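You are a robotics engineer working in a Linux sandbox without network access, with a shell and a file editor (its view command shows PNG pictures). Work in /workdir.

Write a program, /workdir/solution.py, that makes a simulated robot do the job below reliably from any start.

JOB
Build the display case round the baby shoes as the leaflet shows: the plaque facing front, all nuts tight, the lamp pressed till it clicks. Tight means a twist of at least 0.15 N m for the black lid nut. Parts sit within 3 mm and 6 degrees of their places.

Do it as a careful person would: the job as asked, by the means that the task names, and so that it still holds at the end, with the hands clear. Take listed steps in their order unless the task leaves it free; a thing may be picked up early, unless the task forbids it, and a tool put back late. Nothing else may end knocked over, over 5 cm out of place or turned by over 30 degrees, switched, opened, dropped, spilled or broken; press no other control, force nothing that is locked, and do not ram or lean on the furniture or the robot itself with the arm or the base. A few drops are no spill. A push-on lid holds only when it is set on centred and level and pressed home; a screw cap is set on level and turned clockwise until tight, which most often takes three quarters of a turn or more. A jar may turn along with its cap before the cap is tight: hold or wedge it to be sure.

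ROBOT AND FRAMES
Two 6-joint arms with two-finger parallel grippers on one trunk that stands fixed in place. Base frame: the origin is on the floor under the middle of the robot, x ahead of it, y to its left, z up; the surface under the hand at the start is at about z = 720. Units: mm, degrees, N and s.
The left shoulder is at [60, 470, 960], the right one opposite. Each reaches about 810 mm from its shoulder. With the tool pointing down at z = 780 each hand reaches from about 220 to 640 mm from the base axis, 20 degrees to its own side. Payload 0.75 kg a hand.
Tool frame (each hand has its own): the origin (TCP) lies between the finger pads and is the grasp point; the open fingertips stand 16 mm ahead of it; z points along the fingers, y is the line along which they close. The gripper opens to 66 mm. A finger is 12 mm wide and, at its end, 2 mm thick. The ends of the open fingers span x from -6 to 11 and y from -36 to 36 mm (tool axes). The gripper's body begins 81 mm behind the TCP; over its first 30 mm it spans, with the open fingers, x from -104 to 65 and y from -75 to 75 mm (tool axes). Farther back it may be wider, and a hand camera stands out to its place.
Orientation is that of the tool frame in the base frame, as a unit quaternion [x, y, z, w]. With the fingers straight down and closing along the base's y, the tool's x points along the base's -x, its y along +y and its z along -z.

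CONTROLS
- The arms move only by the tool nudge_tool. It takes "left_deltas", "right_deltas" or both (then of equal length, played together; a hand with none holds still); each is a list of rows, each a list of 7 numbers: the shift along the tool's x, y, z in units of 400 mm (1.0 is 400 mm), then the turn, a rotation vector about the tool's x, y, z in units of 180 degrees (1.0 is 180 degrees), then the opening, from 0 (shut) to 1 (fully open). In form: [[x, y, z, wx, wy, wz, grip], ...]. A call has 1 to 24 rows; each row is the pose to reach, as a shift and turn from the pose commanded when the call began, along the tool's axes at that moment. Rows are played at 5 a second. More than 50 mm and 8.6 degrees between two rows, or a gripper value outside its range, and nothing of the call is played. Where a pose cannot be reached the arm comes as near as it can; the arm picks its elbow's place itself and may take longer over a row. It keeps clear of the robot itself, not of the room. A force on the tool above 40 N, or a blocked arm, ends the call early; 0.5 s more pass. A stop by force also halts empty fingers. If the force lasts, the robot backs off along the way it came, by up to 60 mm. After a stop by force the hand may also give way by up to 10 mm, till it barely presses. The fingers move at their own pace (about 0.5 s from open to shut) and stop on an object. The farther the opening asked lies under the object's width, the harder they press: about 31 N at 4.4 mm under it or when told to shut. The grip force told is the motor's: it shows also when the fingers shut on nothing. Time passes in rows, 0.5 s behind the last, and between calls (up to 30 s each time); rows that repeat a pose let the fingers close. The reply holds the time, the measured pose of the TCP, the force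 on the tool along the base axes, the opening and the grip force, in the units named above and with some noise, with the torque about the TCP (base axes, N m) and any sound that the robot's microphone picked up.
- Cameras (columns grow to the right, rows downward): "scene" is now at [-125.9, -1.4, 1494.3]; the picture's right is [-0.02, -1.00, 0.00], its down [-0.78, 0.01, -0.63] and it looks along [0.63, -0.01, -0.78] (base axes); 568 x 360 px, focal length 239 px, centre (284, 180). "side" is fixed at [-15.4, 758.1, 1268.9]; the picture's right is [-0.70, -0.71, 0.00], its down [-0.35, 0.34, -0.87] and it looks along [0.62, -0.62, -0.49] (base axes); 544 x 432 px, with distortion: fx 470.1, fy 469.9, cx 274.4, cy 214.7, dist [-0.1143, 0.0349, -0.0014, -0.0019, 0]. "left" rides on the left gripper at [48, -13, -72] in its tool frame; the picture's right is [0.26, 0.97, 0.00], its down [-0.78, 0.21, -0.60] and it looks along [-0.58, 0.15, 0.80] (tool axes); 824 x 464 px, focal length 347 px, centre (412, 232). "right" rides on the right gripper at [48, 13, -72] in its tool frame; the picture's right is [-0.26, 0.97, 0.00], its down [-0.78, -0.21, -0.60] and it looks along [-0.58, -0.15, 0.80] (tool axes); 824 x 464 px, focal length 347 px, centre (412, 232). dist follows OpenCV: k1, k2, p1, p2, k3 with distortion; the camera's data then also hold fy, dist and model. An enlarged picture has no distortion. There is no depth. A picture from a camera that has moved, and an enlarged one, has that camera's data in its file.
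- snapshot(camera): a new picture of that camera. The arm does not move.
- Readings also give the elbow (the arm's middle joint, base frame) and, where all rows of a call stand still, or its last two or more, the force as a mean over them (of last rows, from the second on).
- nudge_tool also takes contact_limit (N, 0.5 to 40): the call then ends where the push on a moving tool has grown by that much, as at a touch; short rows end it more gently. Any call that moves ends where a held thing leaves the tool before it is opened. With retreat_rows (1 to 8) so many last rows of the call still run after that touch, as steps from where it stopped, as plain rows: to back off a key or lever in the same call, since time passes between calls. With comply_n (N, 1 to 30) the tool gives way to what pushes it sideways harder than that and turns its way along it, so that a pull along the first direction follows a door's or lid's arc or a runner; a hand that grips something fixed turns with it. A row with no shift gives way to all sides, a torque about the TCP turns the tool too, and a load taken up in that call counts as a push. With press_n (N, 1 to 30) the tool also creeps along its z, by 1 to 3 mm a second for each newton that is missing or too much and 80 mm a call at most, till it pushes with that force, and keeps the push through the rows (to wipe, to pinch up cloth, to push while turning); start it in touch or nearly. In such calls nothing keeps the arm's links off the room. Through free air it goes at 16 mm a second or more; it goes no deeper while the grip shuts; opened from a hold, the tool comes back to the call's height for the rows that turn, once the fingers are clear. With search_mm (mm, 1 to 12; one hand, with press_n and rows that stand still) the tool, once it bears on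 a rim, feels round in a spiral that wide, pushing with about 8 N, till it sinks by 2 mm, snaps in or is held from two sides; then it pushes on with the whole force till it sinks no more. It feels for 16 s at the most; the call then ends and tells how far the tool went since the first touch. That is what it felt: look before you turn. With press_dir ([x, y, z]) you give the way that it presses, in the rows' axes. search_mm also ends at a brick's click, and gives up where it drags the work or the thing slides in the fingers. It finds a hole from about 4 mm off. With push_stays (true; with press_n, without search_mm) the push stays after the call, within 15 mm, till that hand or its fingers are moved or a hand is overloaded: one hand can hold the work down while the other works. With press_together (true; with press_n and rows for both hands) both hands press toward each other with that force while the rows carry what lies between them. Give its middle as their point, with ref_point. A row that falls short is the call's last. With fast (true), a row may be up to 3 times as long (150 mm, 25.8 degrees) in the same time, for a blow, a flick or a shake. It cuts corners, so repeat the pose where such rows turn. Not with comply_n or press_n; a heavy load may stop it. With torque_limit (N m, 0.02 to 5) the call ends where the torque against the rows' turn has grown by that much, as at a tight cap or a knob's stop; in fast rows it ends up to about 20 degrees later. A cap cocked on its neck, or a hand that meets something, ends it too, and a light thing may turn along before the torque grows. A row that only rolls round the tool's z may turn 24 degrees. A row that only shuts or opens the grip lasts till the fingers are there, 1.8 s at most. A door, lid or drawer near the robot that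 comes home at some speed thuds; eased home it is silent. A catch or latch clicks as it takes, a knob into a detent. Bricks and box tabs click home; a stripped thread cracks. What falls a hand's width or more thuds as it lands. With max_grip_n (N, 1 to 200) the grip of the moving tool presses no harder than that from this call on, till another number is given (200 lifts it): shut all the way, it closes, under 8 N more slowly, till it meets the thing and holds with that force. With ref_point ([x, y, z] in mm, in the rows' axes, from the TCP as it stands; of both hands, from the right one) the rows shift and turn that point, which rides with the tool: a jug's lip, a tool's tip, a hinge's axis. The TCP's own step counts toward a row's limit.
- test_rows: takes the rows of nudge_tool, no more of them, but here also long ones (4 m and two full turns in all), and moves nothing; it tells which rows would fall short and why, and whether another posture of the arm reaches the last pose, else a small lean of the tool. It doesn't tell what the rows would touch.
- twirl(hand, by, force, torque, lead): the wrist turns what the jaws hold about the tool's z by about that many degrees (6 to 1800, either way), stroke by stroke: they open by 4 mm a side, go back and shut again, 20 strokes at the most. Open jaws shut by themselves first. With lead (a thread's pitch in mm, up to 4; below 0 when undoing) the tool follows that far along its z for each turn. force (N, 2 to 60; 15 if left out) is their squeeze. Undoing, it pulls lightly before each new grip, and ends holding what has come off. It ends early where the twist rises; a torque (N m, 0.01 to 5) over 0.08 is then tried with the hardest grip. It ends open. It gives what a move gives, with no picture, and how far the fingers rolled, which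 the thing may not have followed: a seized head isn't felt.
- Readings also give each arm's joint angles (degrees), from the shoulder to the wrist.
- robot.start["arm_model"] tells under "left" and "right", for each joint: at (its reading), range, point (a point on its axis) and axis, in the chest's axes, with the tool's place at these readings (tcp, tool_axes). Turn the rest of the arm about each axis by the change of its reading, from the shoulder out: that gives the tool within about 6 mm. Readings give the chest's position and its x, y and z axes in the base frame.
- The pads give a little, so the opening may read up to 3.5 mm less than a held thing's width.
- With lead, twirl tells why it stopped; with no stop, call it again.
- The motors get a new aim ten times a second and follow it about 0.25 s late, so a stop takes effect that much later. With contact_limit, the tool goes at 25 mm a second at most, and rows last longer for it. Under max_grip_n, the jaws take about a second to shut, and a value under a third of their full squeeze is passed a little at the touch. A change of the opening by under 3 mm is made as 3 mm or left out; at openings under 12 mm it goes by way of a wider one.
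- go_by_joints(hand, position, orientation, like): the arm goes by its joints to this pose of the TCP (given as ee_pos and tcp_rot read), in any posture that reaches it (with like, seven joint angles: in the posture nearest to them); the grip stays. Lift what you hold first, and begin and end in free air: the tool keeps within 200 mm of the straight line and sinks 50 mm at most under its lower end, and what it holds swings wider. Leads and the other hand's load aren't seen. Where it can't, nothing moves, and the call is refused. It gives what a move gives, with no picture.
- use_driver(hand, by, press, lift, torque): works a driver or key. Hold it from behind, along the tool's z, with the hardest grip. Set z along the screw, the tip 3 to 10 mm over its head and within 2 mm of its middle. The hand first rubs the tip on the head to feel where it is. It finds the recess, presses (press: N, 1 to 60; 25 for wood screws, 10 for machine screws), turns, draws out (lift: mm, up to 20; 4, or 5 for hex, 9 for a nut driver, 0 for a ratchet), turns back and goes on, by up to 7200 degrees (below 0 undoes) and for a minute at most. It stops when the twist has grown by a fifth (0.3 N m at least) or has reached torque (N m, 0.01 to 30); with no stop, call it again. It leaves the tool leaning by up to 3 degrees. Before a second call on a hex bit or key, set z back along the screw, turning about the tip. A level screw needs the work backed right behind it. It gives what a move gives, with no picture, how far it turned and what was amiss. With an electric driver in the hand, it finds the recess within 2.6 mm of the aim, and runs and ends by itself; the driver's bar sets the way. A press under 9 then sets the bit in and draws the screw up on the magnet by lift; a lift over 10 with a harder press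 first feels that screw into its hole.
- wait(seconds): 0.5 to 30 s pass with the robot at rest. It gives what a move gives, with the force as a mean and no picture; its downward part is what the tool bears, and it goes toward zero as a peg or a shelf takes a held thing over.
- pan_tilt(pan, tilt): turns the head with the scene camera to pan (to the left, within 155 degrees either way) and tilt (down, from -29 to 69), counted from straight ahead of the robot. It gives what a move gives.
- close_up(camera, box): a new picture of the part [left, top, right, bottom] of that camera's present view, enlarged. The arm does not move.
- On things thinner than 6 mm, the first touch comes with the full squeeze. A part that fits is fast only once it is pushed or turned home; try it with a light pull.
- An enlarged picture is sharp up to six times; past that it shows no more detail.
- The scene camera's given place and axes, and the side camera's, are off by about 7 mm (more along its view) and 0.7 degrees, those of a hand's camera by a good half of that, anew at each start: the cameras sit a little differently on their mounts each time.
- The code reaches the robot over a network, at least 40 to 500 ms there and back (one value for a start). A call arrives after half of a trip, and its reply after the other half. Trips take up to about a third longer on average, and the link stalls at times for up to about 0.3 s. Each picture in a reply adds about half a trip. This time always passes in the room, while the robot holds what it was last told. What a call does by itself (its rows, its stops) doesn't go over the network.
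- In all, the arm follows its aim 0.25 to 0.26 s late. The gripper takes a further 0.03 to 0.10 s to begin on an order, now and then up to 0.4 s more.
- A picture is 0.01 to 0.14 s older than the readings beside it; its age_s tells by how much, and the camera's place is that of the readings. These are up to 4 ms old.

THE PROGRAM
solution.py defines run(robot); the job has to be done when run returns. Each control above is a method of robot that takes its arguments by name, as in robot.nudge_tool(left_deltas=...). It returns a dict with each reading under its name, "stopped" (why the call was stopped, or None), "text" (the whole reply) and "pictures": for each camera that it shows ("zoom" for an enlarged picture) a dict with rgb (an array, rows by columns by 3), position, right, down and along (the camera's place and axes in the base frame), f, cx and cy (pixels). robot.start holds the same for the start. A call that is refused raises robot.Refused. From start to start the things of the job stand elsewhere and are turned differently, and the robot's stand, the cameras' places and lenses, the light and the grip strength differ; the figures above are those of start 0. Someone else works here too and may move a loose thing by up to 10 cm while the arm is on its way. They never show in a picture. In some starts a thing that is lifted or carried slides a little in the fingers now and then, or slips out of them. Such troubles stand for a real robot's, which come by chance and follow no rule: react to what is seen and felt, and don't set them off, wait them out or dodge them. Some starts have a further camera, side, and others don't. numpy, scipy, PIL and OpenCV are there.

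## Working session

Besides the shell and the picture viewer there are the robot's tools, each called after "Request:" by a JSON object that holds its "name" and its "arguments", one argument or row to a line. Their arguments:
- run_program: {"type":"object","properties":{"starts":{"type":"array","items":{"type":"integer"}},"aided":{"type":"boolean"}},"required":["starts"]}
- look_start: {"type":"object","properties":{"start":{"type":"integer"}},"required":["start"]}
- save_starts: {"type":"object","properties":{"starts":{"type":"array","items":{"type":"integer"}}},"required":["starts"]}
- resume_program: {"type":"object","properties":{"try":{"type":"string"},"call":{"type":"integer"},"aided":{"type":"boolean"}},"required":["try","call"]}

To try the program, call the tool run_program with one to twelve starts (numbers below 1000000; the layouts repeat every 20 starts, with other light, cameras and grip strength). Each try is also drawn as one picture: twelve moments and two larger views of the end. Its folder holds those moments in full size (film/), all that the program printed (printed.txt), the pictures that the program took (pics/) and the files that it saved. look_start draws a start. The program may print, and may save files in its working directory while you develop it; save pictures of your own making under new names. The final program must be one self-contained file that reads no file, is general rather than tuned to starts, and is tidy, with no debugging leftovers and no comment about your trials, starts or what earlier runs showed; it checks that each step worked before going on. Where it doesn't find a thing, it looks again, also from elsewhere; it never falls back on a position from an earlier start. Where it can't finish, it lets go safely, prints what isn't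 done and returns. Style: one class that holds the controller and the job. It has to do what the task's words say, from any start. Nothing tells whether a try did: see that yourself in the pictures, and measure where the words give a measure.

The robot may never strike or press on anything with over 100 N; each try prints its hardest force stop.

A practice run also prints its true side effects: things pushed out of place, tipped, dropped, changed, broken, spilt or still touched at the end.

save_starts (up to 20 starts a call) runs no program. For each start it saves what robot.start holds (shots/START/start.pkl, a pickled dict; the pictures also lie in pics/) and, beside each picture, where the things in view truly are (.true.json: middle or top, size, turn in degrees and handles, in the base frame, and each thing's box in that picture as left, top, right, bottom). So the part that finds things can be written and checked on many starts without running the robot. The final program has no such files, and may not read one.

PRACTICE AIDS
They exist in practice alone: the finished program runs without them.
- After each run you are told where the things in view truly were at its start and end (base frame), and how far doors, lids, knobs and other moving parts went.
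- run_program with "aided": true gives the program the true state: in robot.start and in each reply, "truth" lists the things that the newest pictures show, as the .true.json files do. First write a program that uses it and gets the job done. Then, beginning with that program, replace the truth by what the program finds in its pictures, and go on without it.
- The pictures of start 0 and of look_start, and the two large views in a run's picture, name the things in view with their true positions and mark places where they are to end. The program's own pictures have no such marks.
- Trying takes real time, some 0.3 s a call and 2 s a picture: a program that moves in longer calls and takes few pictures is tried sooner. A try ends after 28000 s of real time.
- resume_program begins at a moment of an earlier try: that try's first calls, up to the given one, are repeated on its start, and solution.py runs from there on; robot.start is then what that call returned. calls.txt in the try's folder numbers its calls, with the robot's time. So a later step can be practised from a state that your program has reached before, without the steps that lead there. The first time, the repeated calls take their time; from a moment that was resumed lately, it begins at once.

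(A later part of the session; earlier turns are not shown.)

```bash
cd /workdir && cat src/i_skills.py
```

```text
    # ------------------------------------------------------------ taking things

    def calibrate(self, arm):
        """Measures the arm against the base, and the camera against the fingers."""
        fingers = node(arm.tool, shift(), kind=kind('fingers', finger_edges(OPEN), [NOTHING], 360, good=0.7))
        toward = unit(np.r_[where(self.base)[:2, 3] - arm.shoulder[:2], 0])
        heading, seen, views = np.arctan2(toward[1], toward[0]) / DEG, 0, []
        self.make_way(arm)
        for back, height, yaw, tilt, arm.opening in ((170, 190, 0, 0, OPEN), (90, 150, 50, -5, 40), (20, 170, 150, -25, 24),
                                                     (110, 150, -55, 10, OPEN)):
            turn = spin(Z, heading + yaw * arm.side) @ spin(Y, -tilt) @ DOWN
            self.travel(arm, frame(where(self.base)[:3, 3] - back * toward + height * Z) @ turn)
            views.append((self.snapshot(arm.camera), finger_edges(arm.gap)))
            seen += self.see_case(views[-1][0])
        views.sort(key=lambda entry: -self.sight(entry[0], fingers, entry[1]).match)
        if sum(self.observe(view, fingers, model=model) for view, model in views) == 0 or seen < 2:
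            raise RuntimeError(f'the {arm.name} hand does not see its fingers and the base')

    def settle(self, arm, goal):
        for _ in range(3):
            if np.linalg.norm(self.miss(arm, goal)[:3]) > 2:
                self.follow(arm, [goal])

    def reach_for(self, arm, thing, grasp, opening, distances):
        """Brings the open fingers round a thing, looking at it from these distances on the way; tells whether it was there.

        A clear pane may not show edge on, so that is left to the fingers to tell.
        """
        def goal(distance):
            return self.within_reach(arm, self.leaned(arm, where(thing) @ grasp) @ shift(z=-distance))

        arm.opening, self.intent = OPEN if thing.parent is None else opening, (arm, goal(0))
        self.travel(arm, goal(distances[0]))
        for distance in distances[1:] + (7,):
            if not self.look(arm, thing)[0] and thing.parent is None and not (thing.kind.pane and thing.kind.clear):
                return False
            arm.opening = opening
            self.move(arm, goal(distance), pace=16)
        self.move(arm, goal(0), pace=8)
        self.settle(arm, goal(0))
        if np.linalg.norm(self.miss(arm, goal(0))[:3]) > 4.5:
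            raise RuntimeError(f'the fingers do not get round the {thing.kind.name}')
        return True

    def squeeze(self, arm, sort, grasp):
        """Shuts the fingers; tells whether such a thing is between them."""
        self.set_opening(arm, 0)
        return least_gap(sort) < arm.gap < span(sort, grasp) * 1.45 + 3

    def attach(self, arm, thing, grasp):
        """Takes a thing to be held by the shut fingers, which have drawn it to their middle."""
        off = step_between(shift(), frame(-PAD) @ inverse(where(arm.tool)) @ where(thing) @ grasp @ frame(PAD))
        slopes = self.slopes(arm.tool, thing)[0]
        lengthwise = np.abs(grasp[0, :3]) * np.sqrt(slopes @ self.doubt @ slopes) * thing.kind.pane
        self.note('  closed off', off, 'gap', arm.gap, 'force', arm.reply[arm.name + '_grip_force'], lengthwise)
        thing.parent, thing.pose, arm.held = arm.grip, frame(-PAD) @ inverse(grasp), thing
        arm.grip.pose = nudged(frame(PAD), off * [1, 0, 1, 0, 1, 0])
        self.admit(thing, np.zeros(6))
        self.admit(arm.grip, [*np.maximum([1.0, 0.4, 1.0], lengthwise), 1 + 30 * abs(grasp[2, 1]), 2.0, 1.0 if thing.kind.period else 0.1])

    def pick(self, plan):
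        """Takes a thing and lifts it; at a flat one the fingertips go down until they touch the floor."""
        arm, thing, sort = plan.arm, plan.thing, plan.thing.kind
        above, deeper = sort.height - plan.grasp[2, 3] + 28, 2.5 * (span(sort, plan.grasp) != sort.width)
        grasp = frame(-deeper * where(thing)[2, :3]) @ plan.grasp
        self.make_way(arm)
        if not (self.reach_for(arm, thing, grasp, plan.opening, (above + 45, above)) and self.squeeze(arm, sort, grasp)):
            self.mirages.append((sort.name, where(thing)[:3, 3]))
            self.lose(thing)
            raise RuntimeError(f'the {sort.name} is not where it was')
        if thing.home is None:
            thing.home = where(thing)
        self.attach(arm, thing, plan.grasp)
        self.move(arm, self.within_reach(arm, shift(z=35) @ where(arm.tool)), pace=10)
        self.look(arm, thing)

    def withdraw(self, arm, distance):
        """Opens the fingers where they press on something, and draws them back."""
        if arm.opening < arm.gap - 1.5:
            self.set_opening(arm, arm.gap + 10)
        self.move(arm, self.within_reach(arm, where(arm.tool) @ shift(z=-distance)), pace=16, learn=False)

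    def pass_on(self, giver, passing):
        taker, thing = passing.arm, giver.held
        self.travel(giver, passing.meeting @ self.in_hand(giver))
        self.study(giver, thing)
        self.reach_for(taker, thing, passing.grasp, opening_for(thing.kind, passing.grasp), (60, 35))
        if not self.squeeze(taker, thing.kind, passing.grasp):
            raise RuntimeError(f'the {taker.name} hand missed the {thing.kind.name}')
        self.attach(taker, thing, passing.grasp)
        giver.held = None
        self.set_opening(giver, giver.gap + 20)
        self.withdraw(giver, 60)
        self.make_way(taker)
        self.look(taker, thing)

    # ------------------------------------------------------------ putting things in

    def in_hand(self, arm):
        """The tool's pose in the frame of the thing that it holds."""
        return inverse(arm.grip.pose @ arm.held.pose)

    def carrying(self, arm, pose):
        """The tool's pose when the thing that it holds has this pose in the base's frame."""
        return where(self.base) @ pose @ self.in_hand(arm)

    def on_base(self, thing):
        return inverse(where(self.base)) @ where(thing)

    def offset(self, thing, seat):
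        """The step from a seat to where the thing's middle is, in the base's axes."""
        middle = frame(seat[:3, 3] + thing.kind.height / 2 * Z)
        return step_between(middle, self.on_base(thing) @ inverse(seat) @ middle)

    def guided(self, spot, seat):
        """The seat, moved as far as the parts that form its opening lie off their own."""
        if not spot.guides:
            return seat
        level = seat[2, 3] + spot.depth
        meant = np.array([np.r_[guide.seats[0, :2, 3], level] for guide in spot.guides])
        found = np.array([apply(self.on_base(guide.thing), Z * (level - guide.seats[0, 2, 3])) for guide in spot.guides])
        turn = np.cross(unit(meant[0] - meant[-1]), unit(found[0] - found[-1]))[2]
        return shift(*(found - meant).mean(0)[:2]) @ seat @ frame(turn=Z * turn)

    def touched(self, arm):
        """Allows for what may have given way at a touch."""
        self.loosen(self.base, [0.3, 0.3, 0, 0, 0, 0.15])
        self.loosen(arm.grip, [0.15, 0, 0.15, 0.1, 1.8 if arm.held.kind.pane else 0.6, 0.1])
        for guide in self.other(arm).watched[1:]:
            self.loosen(guide, [0.1, 0.1, 0.1, 0.15, 0.15, 0.6])

    def watch(self, arm, guides):
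        """Turns the other hand's camera on the face of the held pane, which its own hand sees only edge on."""
        other, pane = self.other(arm), arm.held
        half = pane.kind.solids[..., 0].max()
        points = apply(where(pane), list(itertools.product((-half, half), (0,), (-84, -54, -24, 16))))
        stand = self.vantage([other], points, [side * where(pane)[:3, 1] + Z / 2 for side in (1, -1)], arm)
        self.note('  watch', stand and (apply(inverse(where(pane)) @ stand.pose, other.camera.pose[:3, 3]), stand.pose[:3, 3]))
        if stand is not None:
            other.opening = OPEN
            self.travel(other, stand.pose)
            self.look(other, pane)
            other.watched = [pane] + guides

    def feel_in(self, arm, up, down, feet, spread, pivot=(0, 0, 0)):
        """Lowers the held thing from the pose up to the pose down until its feet go in; tells whether they did.

        Each try is made where the opening most likely lies, given where the feet have met its rim so far. spread is the
        doubt about the opening, as a shift along the thing's x and y and a turn about the pivot.
        """
        thing, feet = arm.held, np.array(feet, float)
        about = up @ frame(pivot)
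        draws = np.random.default_rng(0).normal(size=(300, 3)) * spread * np.repeat([1, 2], 150)[:, None]
        guesses = [about @ shift(x, y) @ spin(Z, yaw) @ inverse(about) for x, y, yaw in np.vstack([np.zeros(3), draws])]
        openings = np.array([apply(guess @ down, feet)[:, :2] for guess in guesses])
        near = np.exp(-np.linalg.norm(openings[:, None] - openings, axis=3).max(2) ** 2 / thing.kind.play ** 2 / 2)
        odds, sunk = np.ones(len(guesses)), apply(down, feet)[:, 2].mean() + 2.6
        for attempt in range(12):
            aside = guesses[(near @ odds).argmax() if attempt else 0]
            self.follow(arm, [self.carrying(arm, shift(z=2.5) @ aside @ up)], learn=attempt == 0)
            self.follow(arm, [self.carrying(arm, aside @ up)])
            self.follow(arm, self.line(self.carrying(arm, aside @ up), self.carrying(arm, aside @ down), 3), learn=False)
            self.touched(arm)
            if thing.kind.pane or attempt % 4 == 3:
                self.study(arm, thing)
            landed = apply(self.on_base(thing), feet)
            self.note('  hop', attempt, 'aim', (apply(aside @ down, feet) - apply(down, feet))[0, :2], 'landed', (landed - apply(down, feet)).ravel(), 'F', arm.reply[arm.name + '_force'], 'grip', step_between(frame(PAD), arm.grip.pose))
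            if landed[:, 2].mean() < sunk:
                return True
            odds *= 1 - 0.85 * np.exp(-(np.linalg.norm(openings - landed[:, :2], axis=2).max(1) / thing.kind.play) ** 4)
        return False

    def feel_in_level(self, arm, seat, mouth):
        feet = arm.held.kind.feet
        yaw = 0.5 / np.abs(feet).max() / DEG if len(feet) > 1 else 0
        return self.feel_in(arm, shift(z=mouth + 2) @ seat, shift(z=mouth - 4.5) @ seat, feet, [0.5, 0.5, yaw])

    def feel_in_by_ends(self, arm, seat, mouth):
        """Puts one corner of a pane into its groove, holds it in there and lowers the other."""
        half = arm.held.kind.solids[..., 0].max()

        def leaning(end, along, height, rise):
            return seat @ shift(end * half + end * along, 0, mouth + height) @ spin(Y, end * rise / (2 * half) / DEG) @ shift(-end * half)

        end = min((1, -1), key=lambda end: self.strain(arm, self.carrying(arm, leaning(end, 0, 4, 10))))
        first, second = (end * half, 0, 0), (-end * half, 0, 0)
        return (self.feel_in(arm, leaning(end, -1.0, 2, 10), leaning(end, -1.0, -5, 10), [first], [0.3, 0.6, 0])
                and self.feel_in(arm, leaning(end, 1.0, -6, 8.5), leaning(end, 1.0, -6, 0), [second], [0, 0, 0.35 / half / DEG], first))

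    def lower(self, arm, seat, height, floor):
        """Lowers the held thing in steps to this height over its seat, or onto the floor; tells whether it came along."""
        thing, now = arm.held, self.offset(arm.held, seat)[2]
        for goal in np.linspace(now, height, int(np.ceil(max(now - height, 1) / 14)) + 1)[1:]:
            for push in (0, 5):
                self.move(arm, self.carrying(arm, shift(z=goal - push) @ seat), pace=6, learn=False)
                self.touched(arm)
                if thing.kind.pane or push:
                    self.study(arm, thing)
                self.note('  lower', goal - push, self.offset(thing, seat), 'F', arm.reply[arm.name + '_force'])
                if self.offset(thing, seat)[2] < max(goal + 3.5, floor + 2.5):
                    break
            else:
                return False
        return True

    def hover(self, arm, spot, seat, height):
        """Holds the thing this high over its seat and measures it there."""
        self.move(arm, self.within_reach(arm, self.carrying(arm, shift(z=height) @ seat)), pace=8)
        self.study(arm, *[guide.thing for guide in spot.guides], arm.held)

    def insert(self, arm, spot, seat):
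        """Brings the held thing down into its seat."""
        thing, guides = arm.held, [guide.thing for guide in spot.guides]
        by_ends, self.intent = len(guides) == 2, (arm, self.carrying(arm, seat))
        self.travel(arm, self.carrying(arm, shift(z=spot.depth + 30) @ seat))
        self.study(arm, *guides, thing)
        if spot.mouths and not self.base.seen:
            raise RuntimeError('the base is not where it was')
        if by_ends:
            self.watch(arm, guides)
        self.hover(arm, spot, seat, spot.depth + (16 if by_ends else 10))
        if not spot.mouths and not self.lower(arm, seat, -2.5, 4):
            raise RuntimeError(f'something is in the way of the {thing.kind.name}')
        for mouth, height in zip(spot.mouths, [mouth + 5 for mouth in spot.mouths[1:]] + [spot.rest - 2.5]):
            for attempt in range(4):
                if attempt or by_ends or mouth < spot.depth:
                    self.hover(arm, spot, seat, mouth + 8)
                feel_in = self.feel_in_by_ends if by_ends else self.feel_in_level
                if feel_in(arm, self.guided(spot, seat), mouth) and self.lower(arm, seat, height, spot.rest):
                    break
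                if not by_ends and abs(self.offset(thing, seat)[2] - mouth) < 4:
                    mouth = self.offset(thing, seat)[2]
            else:
                self.move(arm, self.within_reach(arm, self.carrying(arm, shift(z=spot.depth + 15) @ seat)), pace=8)
                raise RuntimeError(f'the {thing.kind.name} does not go in')
        self.note('seated', self.offset(thing, seat))

    def release(self, arm):
        """Takes the push off the held thing, lets it go, draws back and looks where it stays."""
        self.send(arm, [self.aim_for(arm, arm.joints, np.zeros(6))] * 2)
        thing, depth, arm.held = arm.held, arm.held.kind.height - self.in_hand(arm)[2, 3], None
        thing.parent, thing.pose = self.base, self.on_base(thing)
        self.admit(thing, [1, 1, 1, 1, 1, 1.5])
        self.withdraw(arm, depth + 36)
        self.set_opening(arm, max(arm.opening, 40))
        self.loosen(self.base, [0.5, 0.5, 0, 0, 0, 0.3])
        return self.study(arm, thing)[0]

    def sits(self, thing, spot):
        """Whether a thing lies in its place."""
        off = min((self.offset(thing, seat) for seat in spot.seats), key=lambda off: abs(off[5]))
        self.note('released', off)
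        return np.hypot(*off[:2]) < 3.5 and off[2] < spot.rest + 3 and np.hypot(*off[3:5]) < 6 and (abs(off[5]) < 6 or not spot.kind.period)

    def level(self, thing, seat):
        """Takes a released thing to lie flat at the height of this seat."""
        thing.pose = shift(*thing.pose[:2, 3], seat[2, 3]) @ spin(Z, yaw_of(thing.pose))
        self.admit(thing, [1, 1, 0.3, 0.2, 0.2, 1])

    def leave_loose(self, thing):
        thing.parent, thing.pose = None, where(thing)
        self.admit(thing, [1.5, 1.5, 0.7, 0.7, 0.7, 2])

    def set_aside(self, arm):
        """Puts the held thing back in its stand, or else on the nearest free spot."""
        thing, sort, obstacles = arm.held, arm.held.kind, self.obstacles(arm.held)
        poses = sorted(self.free_spots(thing), key=lambda pose: np.linalg.norm(pose[:3, 3] - where(thing)[:3, 3]))
        spots = [self.resting_place(sort, thing.home, sort.stand_solids[..., 2].max())] if len(sort.stand_solids) else []
        spots += [self.resting_place(sort, pose @ spin(Z, turn)) for pose in poses for turn in (0, 180)]
        options = ((spot, seat) for spot in spots for seat in spot.seats for tool in [self.carrying(arm, seat)]
                   if self.strain(arm, np.array([tool, shift(z=30) @ tool])).max() < 2
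                   and self.crowding(arm, [tool], arm.gap + 9, obstacles) < np.inf)
        for spot, seat in itertools.islice(options, 3):
            try:
                self.insert(arm, spot, seat)
                break
            except RuntimeError:
                if arm.held is None:
                    raise
        else:
            self.lower(arm, self.on_base(thing), -200, -200)
        self.release(arm)
        self.leave_loose(thing)

    # ------------------------------------------------------------ the job

    def loose_things(self, *sorts):
        """The things of these kinds that are not built in yet, after a look for those that are lost or may have slid."""
        def loose():
            return [thing for thing in self.things if thing.parent is None and any(thing.kind is sort for sort in sorts)]

        if not loose() or not all(thing.sought for thing in self.lost):
            self.search()
        for thing in loose():
            thing.askew = thing.askew and not self.still_there(thing)
        return loose()

    def carry(self, plan):
        """Takes a thing to the plan's place and lets it go there."""
        arm, thing = plan.arm, plan.thing
        self.pick(plan)
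        if plan.passing is not None:
            self.pass_on(arm, plan.passing)
            arm = plan.passing.arm
        self.insert(arm, plan.spot, plan.seat)
        if not self.release(arm) and not self.still_there(thing):
            self.lose(thing)
            raise RuntimeError(f'the {thing.kind.name} is gone from where it was put')

    def park_thing(self, plan):
        self.carry(plan)
        self.level(plan.thing, plan.seat)
        self.leave_loose(plan.thing)

    def clear_site(self):
        """Moves the small parts that the case would wall in."""
        for thing in self.loose_things(NUT, LAMP):
            if self.walled_in(thing) and (plan := self.escape_plan(thing)):
                self.note('ESCAPE', plan.arm.name, plan.cost, plan.seat[:3, 3])
                self.park_thing(plan)

    def fill(self, spot):
        """Brings a part to its place, by way of a resting place or the other hand where it has to."""
        for _ in range(4):
            things = self.loose_things(spot.kind)
            plan = self.plan(things, spot)
            if plan is None:
                for thing in things:
                    self.lose(thing)
                break
            if plan.spot is not spot:
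                self.park_thing(plan)
                continue
            self.carry(plan)
            if not self.sits(plan.thing, spot):
                self.leave_loose(plan.thing)
                raise RuntimeError(f'the {spot.kind.name} does not sit in its place')
            if spot.kind is LID:
                self.level(plan.thing, plan.seat)
            spot.thing = plan.thing
            return
        raise RuntimeError(f'no {spot.kind.name} is found within reach')

    def tighten(self, spot):
        """Screws a nut down in long strokes until it resists, and then in short ones until the twist stays high."""
        nut, plan = spot.thing, self.turning_plan(spot)
        if plan is None:
            raise RuntimeError('no hand can turn the nut')
        arm, grasps, opening = plan.arm, plan.grasps, NUT.width + 12
        self.note('TURN', arm.name, 'tilt', -np.degrees(np.arcsin(np.hypot(*grasps[0][:2, 2]))), 'rows', len(grasps) - 1)
        self.make_way(arm)
        stroke, resists, twists = None, False, []
        while spot.turned < 3000:
            nut.pose = shift(z=spot.rest) @ spot.seats[0]
            self.admit(nut, [0.3, 0.3, 0.7, 0.2, 0.2, 0])
            if stroke is None:
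                self.reach_for(arm, nut, grasps[0], opening, (45, 25))
            else:
                self.follow(arm, list(where(nut) @ stroke[-2::-1]))
                self.look(arm, nut)
                self.settle(arm, where(nut) @ grasps[0])
            if not self.squeeze(arm, NUT, grasps[0]):
                raise RuntimeError('the fingers missed the nut')
            stroke, before = grasps[:4] if resists else grasps, where(arm.tool)
            reply = self.follow(arm, list(where(nut) @ stroke[1:]), learn=False, torque_limit=1.0 if resists else 0.2)
            angle, twist = max((30 - yaw_of(where(arm.tool) @ inverse(before))) % 360 - 30, 1), reply[arm.name + '_torque'][2]
            self.note('  stroke', angle, spot.turned, 'z', self.offset(nut, spot.seats[0]), 'gap', arm.gap, arm.reply[arm.name + '_force'], arm.reply[arm.name + '_torque'], reply['stopped'])
            spot.turned, spot.rest = spot.turned + max(angle, 30), max(spot.rest - angle / 360, 0)
            twists = twists + [twist] if resists else []
            resists = 'torque' in (reply['stopped'] or '') or twist > (0.13 if resists else 0.19)
            tight = resists and len(twists) >= (2 if spot.rest < 0.7 else 8) and np.mean(twists[-2:]) > (0.18 if len(twists) < 8 else 0.13)
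            self.loosen(self.base, [0.2, 0.2, 0, 0, 0, 0.15])
            self.set_opening(arm, opening)
            if tight or reply['stopped']:
                stroke = None
                self.withdraw(arm, 40)
                self.loosen(self.base, [1.5, 1.5, 0, 0, 0, 0.7])
                self.study(arm, nut)
            if tight:
                return
        raise RuntimeError('the nut does not get tight')

    def press(self, spot):
        """Presses the lamp with the shut fingertips, harder each time, until its click has been heard."""
        lamp = spot.thing
        touches = np.array([shift(z=LAMP.height) @ spin(Z, turn) @ spin(Y, -tilt) @ DOWN @ shift(-PAD[0], 0, -16)
                            for turn in range(0, 360, 15) for tilt in range(-45, 1, 5)])
        poses = frame(where(lamp)[:3, 3]) @ touches
        costs = np.array([np.maximum(self.strain(arm, poses), self.strain(arm, shift(z=25) @ poses)) for arm in self.arms])
        side, index = np.unravel_index(np.argmin(costs + 8 * (1 + touches[:, 2, 2])), costs.shape)
        arm = self.arms[side]

        def touch(height):
            return frame(where(lamp)[:3, 3] + height * Z) @ touches[index]

        self.make_way(arm)
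        arm.opening, self.intent = 0, (arm, touch(0))
        self.travel(arm, touch(25))
        self.study(arm, lamp)
        self.move(arm, touch(4), touch(0), pace=5)
        for push in (8, 14, 20, 26, 32):
            self.send(arm, [self.aim_for(arm, self.joints_for(arm, touch(-2)), np.eye(6)[1], push)] * 3)
            self.note('  press', push, self.miss(arm, touch(0)), arm.reply[arm.name + '_force'], 'clicks', self.clicks)
            if self.clicks and push >= 20:
                break
        self.move(arm, touch(35), pace=6, learn=False)
        if not self.clicks:
            raise RuntimeError('the lamp does not click')

    def free_hands(self):
        """Draws the empty hands back, and sets down what a hand holds."""
        for arm in self.arms:
            if arm.held is None and not arm.parked:
                self.withdraw(arm, 45)
        for arm in self.arms:
            if arm.held is not None:
                self.make_way(arm)
                self.set_aside(arm)

    def persist(self, work, *arguments, tries=8):
        """Does a piece of work; after a setback it begins again, and shuns the pose that it was making for."""
        for attempt in range(tries):
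            try:
                self.intent = None
                if attempt:
                    self.free_hands()
                    self.regain_base()
                return work(*arguments)
            except (RuntimeError, self.robot.Refused) as error:
                setback = error
                print(f'Setback: {setback}.')
                self.note('SETBACK', setback)
                self.loosen(self.base, [2, 2, 0, 0, 0, 1])
                if self.intent is not None:
                    self.intent[0].shunned.append(self.intent[1])
        raise RuntimeError(setback)

    def complete(self, spot):
        """Fills a place and fastens its part; a part that has come off since an earlier attempt is fetched anew."""
        if spot.thing is not None and not self.still_there(spot.thing):
            self.lose(spot.thing)
            spot.thing = None
        if spot.thing is None:
            self.clicks, spot.turned, spot.rest = 0, 0.0, spot.proud
            self.fill(spot)
        if spot.kind is NUT:
            self.tighten(spot)
        if spot.kind is LAMP:
            self.press(spot)
        spot.done = True

    def stand_clear(self):
        self.free_hands()
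        for arm in self.arms:
            self.park(arm)

    def build(self):
        spots = [spot for step in self.steps for spot in step]
        try:
            self.survey()
            for arm in self.arms:
                self.persist(self.calibrate, arm, tries=2)
            self.persist(self.clear_site)
            for spot in spots:
                self.persist(self.complete, spot)
        except (RuntimeError, self.robot.Refused) as error:
            print(f'Giving up: {error}.')
        try:
            self.persist(self.stand_clear, tries=3)
        except RuntimeError:
            print('The hands could not be drawn clear.')
        undone = [spot.kind.name for spot in spots if not spot.done]
        print('Not done: ' + ', '.join(undone) + '.' if undone else 'The display case is built.')
```

```bash
cd /workdir && cat src/e_parts.py src/h_plan.py
```

```text
# ---------------------------------------------------------------- the kit

TABLE, MAT_HEIGHT, BASE_HEIGHT, MAT_SIZE = 720.0, 10.0, 22.0, np.array([291.0, 829.5])
RODS = [(70, -105), (70, 105), (-70, -105), (-70, 105)]
ROD_TOP, POST_TOP, LID_THICKNESS, RING_TOP = 92.0, 76.5, 5.0, 17.0
ROOF = POST_TOP + LID_THICKNESS
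MIRROR = np.array([1, -1, 1])


def kind(name, model, solids, period, grain=2.5, stand=None, **more):
    """A kind of thing. Its frame lies in the middle of its foot, and it looks the same after a turn by period.

    It is searched for by its mark and known by its portrait, which includes the stand that it is delivered in;
    raised is its foot's height over the mat there, and faint the least contrast of its edges.
    A fit has to match better than sure to find it, and better than good to follow it.
    holds are the points where the pads may take it, turns and tilts the hand's directions, width what the pads then span.
    feet are the points that have to find an opening, within play.
    One that tumbles is small enough to stand anywhere, and one that topples may lie on its side after a fall.
    """
    portrait, solids = model if stand is None else np.vstack([model, stand]), np.vstack(solids)
    usual = dict(portrait=portrait, mark=portrait, stand_solids=NOTHING, raised=0.0, faint=4.0, good=0.45, sure=0.58, clear=False,
                 pane=False, tumbles=False, topples=False, turns=(0, 180), tilts=range(-55, 56, 5), grasps=None,
                 feet=[(0, 0, 0)], play=0.7)
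    return Record(name=name, model=model, solids=solids, period=period, grain=grain, height=solids[..., 2].max(initial=0),
                  **{**usual, **more})


def base_kind():
    """The base's frame lies in the middle of its top. Its hollows are kept by their middles, since parts come to cover them."""
    side = np.array([[0, -45.0], [17.1, -33.6], [24.1, -16.2], [27.05, 10.9], [20.1, 75.6], [15.6, 86.2], [0, 96.7]])
    sole = np.vstack([side, side[-2:0:-1] * [-1, 1]])
    hollows = {(x, 26): rim(sole + [x, 0], 0, DARK) for x in (32, -32)}
    hollows[28, -71], hollows[-36, -71] = rim(rectangle(25.6, 25.6, 28, -71), 0), rim(rectangle(5.2, 41.2, -36, -71), 0, BRIGHT)
    body = [prism(rectangle(170, 240), -BASE_HEIGHT, 0, REDDISH)[:8]]
    for x, y in RODS:
        hollows[x, y] = np.vstack([rim(rectangle(21.2, 21.2, x, y), 0), prism(circle(2.7, x, y), 5, 76)[48:]])
        body.append(prism(circle(3, x, y), 79, 90)[48:])
    solids = [block((170, 240, BASE_HEIGHT), low=-BASE_HEIGHT)] + [block((3.5, 3.5, ROD_TOP), x, y) for x, y in RODS]
    return kind('base', np.vstack(body + list(hollows.values())), solids, 360, 6.0, raised=BASE_HEIGHT, body=body, hollows=hollows)


def shoe_kind():
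    skin = np.array([[-64, 0, 10], [-62, 11, 12], [-51, 18.5, 13], [-23, 19.3, 9], [25.7, 23.8, 11], [41, 22.1, 12],
                     [53.5, 17.2, 13], [62.3, 8.8, 16], [65.1, 0, 16.5], [-63.1, 0, 45.5], [-59.7, 8.2, 45.2], [-50, 15, 39.4],
                     [-24.7, 15.8, 37.4], [-8.5, 14.3, 40.7], [39, 18.5, 23.6], [54.3, 10.8, 23.6]])
    collar = np.array([[-14.8, 0, 44.6], [-11.9, 10.1, 43.3], [-23.1, 12.8, 37.8], [-36.1, 13.2, 35.4], [-49.1, 11.2, 40.5],
                       [-56.9, 6, 44.4], [-59.5, 0, 45]])
    badge = np.array([[-15.5, 19.1, 12.9], [9, 21.6, 13.6], [14.3, 20.7, 25.6], [16.8, 15.1, 33.1], [-7, 14.7, 41.2],
                      [-14.1, 19.7, 20.5], [-15.5, 19.1, 12.9]])
    outward = unit([0, 1, 0.3])
    model = [rounded(np.vstack([skin, skin[skin[:, 1] > 0] * MIRROR]), BRIGHT),
             border(np.vstack([collar, (collar * MIRROR)[-2::-1]]), Z, DARK),
             border(badge[::-1], outward, DARK), border(badge * MIRROR, outward * MIRROR, DARK)]
    solids = [block((128, 45, 23)), wedge((-64, 40, -21, 21, 23), (-63, -5, -14, 14, 45))]
    return kind('shoe', np.vstack(model), solids, 360, 4.0, holds=[(x, 0, 14) for x in (0, -15, 15, -30, 30, -42, 42)], width=43.0, good=0.35,
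                feet=[(60, 0, 0), (-60, 0, 0)], play=1.5)


def post_kind():
    quarter = np.array([(10, 2.75), (10, 10), (2.75, 10), (2.75, 5.8), (-2.75, 5.8)])
    outline = np.vstack([quarter @ np.linalg.matrix_power([[0, 1], [-1, 0]], k) for k in range(4)])
    model = [prism(outline, 0, 81, weight=2.5)[:20], rim(circle(3.6, sides=12), 81, BRIGHT, 2.5), prism(rectangle(20, 20), 0, 81)[4:]]
    for out in (X, Y, -X, -Y):
        for across in (2.75, -2.75):
            ends = 10 * out + across * np.cross(Z, out) + np.outer([0, 81], Z)
            model.append(border(ends[::int(np.sign(across))], out, DARK))
    return kind('post', np.vstack(model), [block((20, 20, 81))], 90, 2.0, holds=[(0, 0, 55), (0, 0, 70)],
                turns=range(0, 360, 45), tilts=range(-55, 91, 5), width=20.0, topples=True)


def pane_kind(name, length, tone=None):
    """A clear pane is searched for by its rack, the other one by its tone. Seen edge on, a pane shows its profile."""
    blocks, outline = [(x, y) for y in (-6, 6) for x in (-45, 45)], rectangle(length, 4)
    if tone is None:
        rack = np.vstack([prism(rectangle(13, 8, x, y), 0, 17, YELLOWISH)[:4] for x, y in blocks])
        model, profile = (prism(outline, 0, 75, ANY, shows, crease=ANY) for shows in (TINTED, ALWAYS))
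        looks = dict(grain=3.0, portrait=np.vstack([profile, rack]), mark=rack, faint=2.0, good=0.3, clear=True)
    else:
        model = profile = prism(outline, 0, 75, crease=ANY)
        looks = dict(grain=5.0, **dict.fromkeys(('mark', 'portrait'), prism(outline, 0, 75, tone, crease=ANY)))
    holds = [(x, 0, z) for z in (57, 66) for x in (0, -15, 15, -30, 30, -45, 45, -60, 60) if abs(x) < length / 2 - 15]
    return kind(name, model, [block((length, 4, 75))], 180, pane=True, profile=profile, holds=holds, width=4.0,
                stand_solids=np.vstack([block((13, 8, 17), x, y) for x, y in blocks]), **looks)


def lid_kind():
    ring = [prism(circle(23.9, sides=32), LID_THICKNESS, RING_TOP, BRIGHT, weight=2.0)[:32],
            rim(circle(19.4, sides=32), RING_TOP, BRIGHT, 2.0)]
    plate = [prism(rectangle(170, 240), 0, LID_THICKNESS, ANY, ALWAYS, crease=ANY)[:8]]
    holes = [patch(circle(4.2, x, y, 12), z, ANY) for x, y in RODS for z in (0, LID_THICKNESS)]
    return kind('lid', np.vstack(ring + plate + holes), [block((170, 240, LID_THICKNESS)), block((40, 40, RING_TOP))], 180, 2.0,
                faint=2.0, clear=True, good=0.3, raised=12.0, stand_solids=block((130, 150, 12), low=-12), mark=np.vstack(ring),
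                holds=[(0, 0, 12.5)], turns=range(0, 360, 15), width=47.8, tilts=range(-35, 36, 5),
                feet=[(x, y, 0) for x, y in RODS], play=1.1)


def nut_kind():
    """Seen from straight above, the nut's top may shine as bright as the mat."""
    body, bore = prism(circle(10.87), 0, 11, DARK), circle(3.2, sides=12)
    model, portrait = [prism(circle(10.87), 0, 11)[:24], body[24:], rim(bore, 11, BRIGHT, 2.5)], np.vstack([body, rim(bore, 11, BRIGHT)])
    return kind('nut', np.vstack(model), [block((19, 19, 11))], 0, portrait=portrait, mark=portrait, faint=2.5, good=0.43, sure=0.78,
                holds=[(0, 0, 7.5)], turns=range(0, 360, 15), width=21.5, tumbles=True, topples=True)


BASE, SHOE, POST, LID, NUT = base_kind(), shoe_kind(), post_kind(), lid_kind(), nut_kind()
MAT = kind('mat', patch(rectangle(*MAT_SIZE), 0, -YELLOWISH), [block((*MAT_SIZE, MAT_HEIGHT), low=-MAT_HEIGHT)], 180, good=0.3)
SHORT_PANE, LONG_PANE, PANEL = pane_kind('short pane', 127), pane_kind('long pane', 197), pane_kind('green panel', 197, GREENISH)
PLAQUE = kind('plaque', prism(rectangle(40, 4), 0, 32, YELLOWISH), [block((40, 4, 32))], 360, 2.0,
              stand=prism(rectangle(54, 24), 0, 8, YELLOWISH)[:8], stand_solids=block((54, 24, 8)),
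              holds=[(x, 0, 21) for x in (0, -10, 10)], width=4.0, topples=True)
CUBE = kind('cube', prism(rectangle(23.7, 23.7), 0, 23.9, REDDISH), [block((24, 24, 24))], 90, holds=[(0, 0, 17)],
            turns=range(0, 360, 90), width=24.0, tumbles=True)
LAMP = kind('lamp', np.vstack([prism(circle(19.2), 0, 21, BRIGHT), patch(circle(6, sides=12), 23.3, DARK, 2.0)]),
            [block((34, 34, 23.3))], 0, 3.0, holds=[(0, 0, 17)], turns=np.arange(0, 360, 7.5), width=38.2, good=0.4, sure=0.72,
            tumbles=True, topples=True)
KIT = [(SHOE, 2), (PANEL, 1), (LID, 1), (POST, 4), (LONG_PANE, 1), (SHORT_PANE, 2), (PLAQUE, 1), (LAMP, 1), (NUT, 4), (CUBE, 1)]
TABLE_TOP = block((2000, 3000, 30), 1190, low=TABLE - 30)
TRUNK = np.vstack([block((336, 1200, 333), low=500)] + [block((150, 150, 500), 60, y, 500) for y in (470, -470)])
CASE = block((170, 240, ROOF))
LEAFLET = wedge((171, 366, -240, 400, -8), (296, 366, -240, 400, 262))


def place(sort, x, y, z, yaw, *mouths, proud=0.0):
    """Where a part belongs in the base's frame; at the heights mouths over that seat it has to find an opening.

    It stands proud of the seat until it is screwed or pressed home; rest is what is left of that.
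    """
    seats = np.array([shift(x, y, z) @ spin(Z, yaw + turn) for turn in range(0, 360, sort.period or 15)])
    return Record(kind=sort, seats=seats, mouths=mouths, depth=max(mouths, default=0), proud=proud, rest=proud, turned=0.0,
                  guides=[], thing=None, done=False)


def leaflet_steps():
    """The places to be filled, step by step; a place's guides are those whose parts form its opening."""
    posts = [place(POST, x, y, -5.2, 0, ROD_TOP + 3.2, 4.3) for x, y in RODS]
    panes = [place(sort, x, y, 0, yaw, POST_TOP) for sort, x, y, yaw in
             ((PANEL, 70, 0, 90), (SHORT_PANE, 0, 105, 0), (SHORT_PANE, 0, -105, 0), (LONG_PANE, -70, 0, 90))]
    for pane in panes:
        pane.guides = sorted(posts, key=lambda post: np.linalg.norm(post.seats[0, :2, 3] - pane.seats[0, :2, 3]))[:2]
    lid, nuts = place(LID, 0, 0, POST_TOP, 0, ROD_TOP - POST_TOP), [place(NUT, x, y, ROOF, 0, ROD_TOP - ROOF, proud=4) for x, y in RODS]
    lamp = place(LAMP, 0, 0, ROOF, 0, RING_TOP - LID_THICKNESS, proud=3)
    lamp.guides = [lid]
    return [[place(SHOE, x, 26, -3, -90, 4) for x in (32, -32)],
            [place(PLAQUE, -36, -71, -8, -90, 8), place(CUBE, 28, -71, -8, 0, 8)],
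            posts, panes, [lid], nuts, [lamp]]


def grasp_at(hold, turn, tilt):
    """The tool's pose with the pads on this point; a tilted hand holds a little higher, to keep its tips off the floor."""
    rise = 5.3 * np.cos(tilt * DEG) + 6.5 * np.sin(abs(tilt) * DEG) - 5.3
    return frame(np.asarray(hold) + rise * Z) @ spin(Z, turn) @ spin(Y, -tilt) @ DOWN @ frame(-PAD)


def spare_grasps(sort):
    """Grasps for what lies awkwardly: a hemmed-in shoe with the hand leaned aside, and the fallen plaque by its edges."""
    if sort is SHOE:
        return [grasp_at((x, 0, 15), turn, tilt) @ frame(PAD) @ spin(X, lean) @ frame(-PAD)
                for x in (0, -25, 25) for turn in sort.turns for tilt in range(-40, 41, 10) for lean in (-13, -7, 7, 13)]
    return [spin(X, 90 * side) @ grasp_at((0, 20 * side, 4.8), turn, tilt)
            for side in (1, -1) for turn in (90, 270) for tilt in sort.tilts if sort is PLAQUE]


def grasps_of(sort):
    """The tool poses, in the thing's frame, at which the hand may take it, and what speaks against each."""
    if sort.grasps is None:
        choices, spare = list(itertools.product(np.array(sort.holds, float), sort.turns, sort.tilts)), spare_grasps(sort)
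        costs = [np.sum((hold - sort.holds[0]) ** 2) / 1400 + (sort is POST and turn % 90 > 0 or sort.pane and hold[2] > 60)
                 for hold, turn, _ in choices]
        sort.grasps = np.array([grasp_at(*choice) for choice in choices] + spare), np.array(costs + [4.0] * len(spare))
    return sort.grasps


def span(sort, grasp):
    """What the pads span at a grasp."""
    return 40.0 if sort is PLAQUE and abs(grasp[0, 1]) > 0.5 else sort.width


def opening_for(sort, grasp):
    return min(span(sort, grasp) + 20, OPEN)


def awkwardness(poses):
    """What speaks against a tilted hand, the more so if its camera is underneath."""
    tilt, dip = np.arccos(np.clip(-poses[..., 2, 2], -1, 1)) / DEG, np.arcsin(np.clip(-poses[..., 2, 0], 0, 1)) / DEG
    return (tilt / 40) ** 2 + dip / 80


def least_gap(sort):
    """The least opening that the fingers read with such a thing between them."""
    return max(sort.width * 0.75 - 3.5, 0.8)

    # ------------------------------------------------------------ choosing hand and grasp

    def strain(self, arm, poses):
        """What speaks against these tool poses: infinite out of the arm's range, more near its end or an earlier failure."""
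        shoulder = where(arm.seats[0])[:3, 3]
        flat = poses.reshape(-1, 4, 4)
        joints, stretch = backward(shoulder, flat), np.linalg.norm(wrist_of(flat) - shoulder, axis=1)
        spare = np.minimum(joints - JOINT_RANGES[:, 0], JOINT_RANGES[:, 1] - joints).min(1)
        cost = np.clip((stretch - REACH + 30) / 30, 0, None) ** 2 * 0.6 + np.clip(1 - spare / 12, 0, None) + np.abs(joints[:, 5]) / 600
        for failed in arm.shunned:
            cost += 2.5 * ((np.linalg.norm(flat[:, :3, 3] - failed[:3, 3], axis=1) < 25)
                           & (np.sum(flat[:, :3, :3] * failed[:3, :3], (1, 2)) > 1 + 2 * np.cos(25 * DEG)))
        return np.where((stretch < REACH) & (spare > 0), cost, np.inf).reshape(poses.shape[:-2])

    def crowding(self, arm, poses, opening, obstacles, own=NOTHING):
        """What speaks against the gripper at these poses; own is a thing that only the fingers may come near.

        The arm keeps clear of the trunk by its readings, so there the pose as it would be read counts too.
        """
        hand, fingers, body = hand_solids(opening, -arm.side), np.inf, np.inf
        for pose in poses:
            solids = apply(pose, hand)
            fingers = min(fingers, clearance(solids[:4], obstacles))
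            body = min(body, clearance(solids[4:], np.vstack([obstacles, own])))
            if solids[..., 0].min() < TRUNK[..., 0].max() + 50:
                body = min(body, clearance(apply(forward(arm.shoulder, self.joints_for(arm, pose)), hand), TRUNK))
            if fingers < 0.8 or body < 4:
                return np.inf
        return max(0, 1 - fingers / 7) * 1.5 + (1 - body / 15)

    def taking(self, arm, thing):
        """The hand's ways to take a thing where it stands: the strain of each grasp, and a function for its crowding."""
        sort, obstacles, at = thing.kind, self.obstacles(thing), where(thing)
        grasps, costs = grasps_of(sort)
        picks, own = self.leaned(arm, at @ grasps) if sort.pane or at[2, 2] < 0.5 else at @ grasps, apply(at, sort.solids)
        leans = np.linalg.norm(picks[:, :3, 2] - (at @ grasps)[:, :3, 2], axis=1) / DEG

        @functools.cache
        def crowding(index):
            poses = [picks[index], picks[index] @ shift(z=-35)]
            return min((self.crowding(arm, poses, opening, obstacles, own) + cost, opening)
                       for opening, cost in ((opening_for(sort, grasps[index]), 0), (span(sort, grasps[index]) + 11, 0.7)))

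        return costs + awkwardness(picks) + leans + np.maximum(self.strain(arm, picks), self.strain(arm, shift(z=25) @ picks)), crowding

    def setting(self, arm, thing, spot):
        """The same for setting it down at a place, for each grasp and seat."""
        grasps, costs = grasps_of(thing.kind)
        sets, obstacles = (where(self.base) @ spot.seats) @ grasps[:, None], self.obstacles(thing)
        known = {}

        def crowding(index, seat):
            pose = sets[index, seat]
            key = tuple(pose.round(2).ravel())
            if key not in known:
                known[key] = self.crowding(arm, [pose, pose @ shift(z=-30)], span(thing.kind, grasps[index]) + 6, obstacles)
            return known[key]

        strain = np.maximum(self.strain(arm, sets), self.strain(arm, shift(z=spot.depth + 12) @ sets))
        return costs[:, None] + awkwardness(sets) + strain, crowding

    def direct_plan(self, arm, thing, spot, limit):
        """The best way for one hand to bring a thing to a place, if it costs less than limit."""
        (take, at_take), (put, at_put), best = self.taking(arm, thing), self.setting(arm, thing, spot), None
        least = take + put.min(1)
        for index in np.argsort(least):
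            if least[index] >= limit:
                break
            for seat in np.argsort(put[index]):
                cost = take[index] + at_take(index)[0] + put[index, seat]
                if cost >= limit:
                    break
                cost += at_put(index, seat)
                if cost < limit:
                    limit, best = cost, Record(cost=cost, thing=thing, arm=arm, grasp=grasps_of(thing.kind)[0][index],
                                               opening=at_take(index)[1], spot=spot, seat=spot.seats[seat], passing=None)
        return best

    def passing_plan(self, giver, taker, thing, spot, limit):
        """The best way to take a thing with one hand and pass it to the other."""
        (take, at_take), (put, at_put) = self.taking(giver, thing), self.setting(taker, thing, spot)
        grasps = grasps_of(thing.kind)[0]
        if min(take) + put.min() + 2 >= limit:
            return None
        take = np.array([cost + at_take(index)[0] if cost < limit else np.inf for index, cost in enumerate(take)])
        for index, seat in np.argwhere(put < limit):
            put[index, seat] += at_put(index, seat)
        bodies = grasps[:, :3, 3] - 110 * grasps[:, :3, 2]
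        total = np.where(np.linalg.norm(bodies[:, None] - bodies, axis=2) > 125, take[:, None] + put.min(1) + 2, np.inf)
        middle = frame(-np.mean(thing.kind.holds, 0))
        meetings = np.array([shift(x, y, 905) @ spin(Z, yaw) @ spin(Y, pitch) @ middle for x in (330, 380) for y in (-70, 0, 70)
                             for yaw in (-110, -90, -70, 70, 90, 110) for pitch in (-20, 0, 20)])
        for first, second in zip(*np.unravel_index(np.argsort(total, axis=None)[:6000], total.shape)):
            if total[first, second] >= limit:
                break
            giving, taking = ([apply(grasp @ shift(z=-back), hand_solids(opening_for(thing.kind, grasp), -arm.side)) for back in (0, 40)]
                              for grasp, arm in ((grasps[first], giver), (grasps[second], taker)))
            if clearance(giving[0], np.vstack(taking)) > 12 and clearance(giving[1], taking[0]) > 12:
                strain = sum(self.strain(arm, meetings @ grasps[index] @ shift(z=-back))
                             for index, arm in ((first, giver), (second, taker)) for back in (0, 60))
                strain += np.abs(meetings[:, 2, 0])
                if np.isfinite(strain.min()):
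                    passing = Record(arm=taker, grasp=grasps[second], meeting=meetings[strain.argmin()])
                    return Record(cost=total[first, second], thing=thing, arm=giver, grasp=grasps[first], opening=at_take(first)[1],
                                  spot=spot, seat=spot.seats[put[second].argmin()], passing=passing)
        return None

    def free_spots(self, thing):
        """Level places with room for a thing and the fingers: on the mat and, for a small thing, on the base or the lid."""
        size, base, obstacles = np.ptp(thing.kind.solids, axis=(0, 1)), where(self.base), self.obstacles(thing)
        spots = [(where(self.mat) @ shift(x, y) @ spin(Z, -90), 48) for x in range(-120, 121, 24) for y in range(-384, 385, 24)]
        if thing.kind.tumbles and self.placed(LID):
            spots += [(base @ shift(x, y, ROOF), 40) for x in (-22, 22) for y in (-62, 62)]
        if thing.kind.tumbles and not self.placed(POST):
            spots += [(base @ shift(x, -104), 10) for x in (-10, 10, 30)]
        return [pose for pose, margin in spots if clearance(apply(pose, block((*size[:2] + margin, 10), low=3)), obstacles) > 0]

    def resting_place(self, sort, pose, *mouths):
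        pose = inverse(where(self.base)) @ pose
        return place(sort, *pose[:3, 3], yaw_of(pose), *mouths)

    def relay_plan(self, giver, taker, thing, spot, limit):
        """The best way to set a thing down where the other hand can fetch it."""
        if self.taking(giver, thing)[0].min() + self.setting(taker, thing, spot)[0].min() + 2.5 >= limit:
            return None
        poses = sorted(self.free_spots(thing), key=lambda pose: max(np.linalg.norm(pose[:3, 3] - arm.shoulder) for arm in self.arms))
        home, best = thing.pose, None
        near, far = poses[:3] + poses[4:9:2], poses[12::8]
        for pose, yaw in itertools.product(near + far, range(0, thing.kind.period or 1, 30)):
            if best is not None and any(pose is other for other in far):
                break
            thing.pose = pose @ spin(Z, yaw)
            onward = self.direct_plan(taker, thing, spot, limit - 2.5)
            thing.pose = home
            if onward is not None:
                first = self.direct_plan(giver, thing, self.resting_place(thing.kind, pose @ spin(Z, yaw)), limit - 2.5 - onward.cost)
                if first is not None:
                    first.cost += 2.5 + onward.cost
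                    limit, best = first.cost, first
        return best

    def plan(self, things, spot):
        """The best way to get one of these things to a place, or None. Either end of a lying post may become its top."""
        ways, best = [(self.direct_plan, [arm]) for arm in self.arms], None
        ways += [(self.passing_plan, arms) for arms in itertools.permutations(self.arms) if not spot.kind.tumbles]
        ways += [(self.relay_plan, arms) for arms in itertools.product(self.arms, repeat=2) if spot.kind.tumbles or spot.kind.topples]
        for (planner, arms), thing in itertools.product(ways, things):
            home, either_way = thing.pose, thing.kind is POST and thing.pose[2, 2] < 0.5
            for thing.pose in (home, home @ shift(z=POST.height) @ spin(Y, 180)) if either_way else (home,):
                if found := planner(*arms, thing, spot, 25.0 if best is None else best.cost):
                    best, found.pose = found, thing.pose
            thing.pose = home
        if best is not None:
            best.thing.pose = best.pose
        return best

    def walled_in(self, thing):
        """Whether no hand could take a loose thing once the case stands."""
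        self.stands.append(apply(where(self.base), CASE))
        ways = [self.taking(arm, thing) for arm in self.arms]
        self.stands.pop()
        return not any(np.isfinite(crowding(index)[0]) for costs, crowding in ways for index in np.flatnonzero(np.isfinite(costs)))

    def escape_plan(self, thing):
        """The best way to move a thing to a free spot well away from the base."""
        case, best = apply(where(self.base), CASE), None
        poses = [pose for pose in self.free_spots(thing) if pose[0, 3] > 250 and clearance(apply(pose, thing.kind.solids), case, 45) >= 45]
        for pose, arm in itertools.product(sorted(poses, key=lambda pose: np.linalg.norm(pose[:2, 3] - case.mean(1)[0, :2]))[:8], self.arms):
            best = self.direct_plan(arm, thing, self.resting_place(thing.kind, pose), 25.0 if best is None else best.cost) or best
        return best

    def turning_plan(self, spot):
        """The hand, and its grasps round a nut from first to last, for a long clockwise stroke with little tilt."""
        at, obstacles, best = where(self.base) @ spot.seats[0], self.obstacles(spot.thing), None
        for tilt, arm in itertools.product(sorted(range(-50, 51, 5), key=abs), self.arms):
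            if best is not None and best.worth > 7.5 * STROKE_ROWS - 1.5 * abs(tilt):
                break
            grasps = np.array([grasp_at((0, 0, 8.5), turn, tilt) for turn in np.arange(0, -360, -7.5)])
            poses = at @ grasps
            costs = np.maximum(self.strain(arm, poses), self.strain(arm, shift(z=20) @ poses))
            for index in np.flatnonzero(np.isfinite(costs)):
                costs[index] += self.crowding(arm, [poses[index]], NUT.width + 12, obstacles)
            rolls = backward(arm.shoulder, poses)[:, 5]
            for first in np.flatnonzero(np.isfinite(costs)):
                run = (first + np.arange(STROKE_ROWS + 1)) % len(poses)
                run = run[np.cumprod(np.isfinite(costs[run]) & (np.abs(np.diff(rolls[run], prepend=rolls[first])) < 30)) > 0]
                worth = 7.5 * (len(run) - 1) - 1.5 * abs(tilt) - 10 * costs[run].mean()
                if len(run) > 3 and (best is None or worth > best.worth):
                    best = Record(worth=worth, arm=arm, grasps=grasps[run])
        return best

    def vantage(self, arms, points, sides, worker=None):
        """The hand and pose from which these points are best seen, as nearly as may be from one of these sides, or None.

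        It keeps away from the arm worker and from the room under it.
        """
        obstacles, best, limit = self.obstacles(), None, 12.0
        busy = NOTHING if worker is None else self.arm_solids(worker, True)
        screens = np.vstack([self.obstacles(worker and worker.held, opaque=True), busy])
        busy = np.vstack([busy - depth * Z for depth in (0, 55, 110)])
        options = np.array(list(itertools.product(range(0, 360, 15), range(-15, 61, 15), (230, 290, 350))))
        for arm in arms:
            lens, ray = arm.camera.pose[:3, 3], arm.camera.pose[:3, :3] @ unit([0, -0.3, 1])
            poses = np.array([frame(points.mean(0)) @ spin(Z, yaw) @ spin(Y, -tilt) @ DOWN @ frame(-lens - distance * ray)
                              for yaw, tilt, distance in options])
            costs = self.strain(arm, poses) + options[:, 2] / 200 + 6 * (1 + np.min(poses[:, :3, :3] @ ray @ unit(sides).T, 1))
            if worker is not None:
                costs[(wrist_of(poses)[:, 1] - wrist_of(where(worker.tool))[1]) * arm.side < 80] = np.inf
            for index in np.argsort(costs):
                if costs[index] >= limit:
                    break
                hand, eye = apply(poses[index], hand_solids(OPEN, -arm.side)), apply(poses[index], lens)
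                cost = costs[index] + 4 * hidden(points - eye, screens - eye).mean()
                if cost < limit and clearance(hand, obstacles, 30) >= 30 and clearance(hand, busy, 45) >= 45:
                    limit, best = cost, Record(arm=arm, pose=poses[index])
        return best
```

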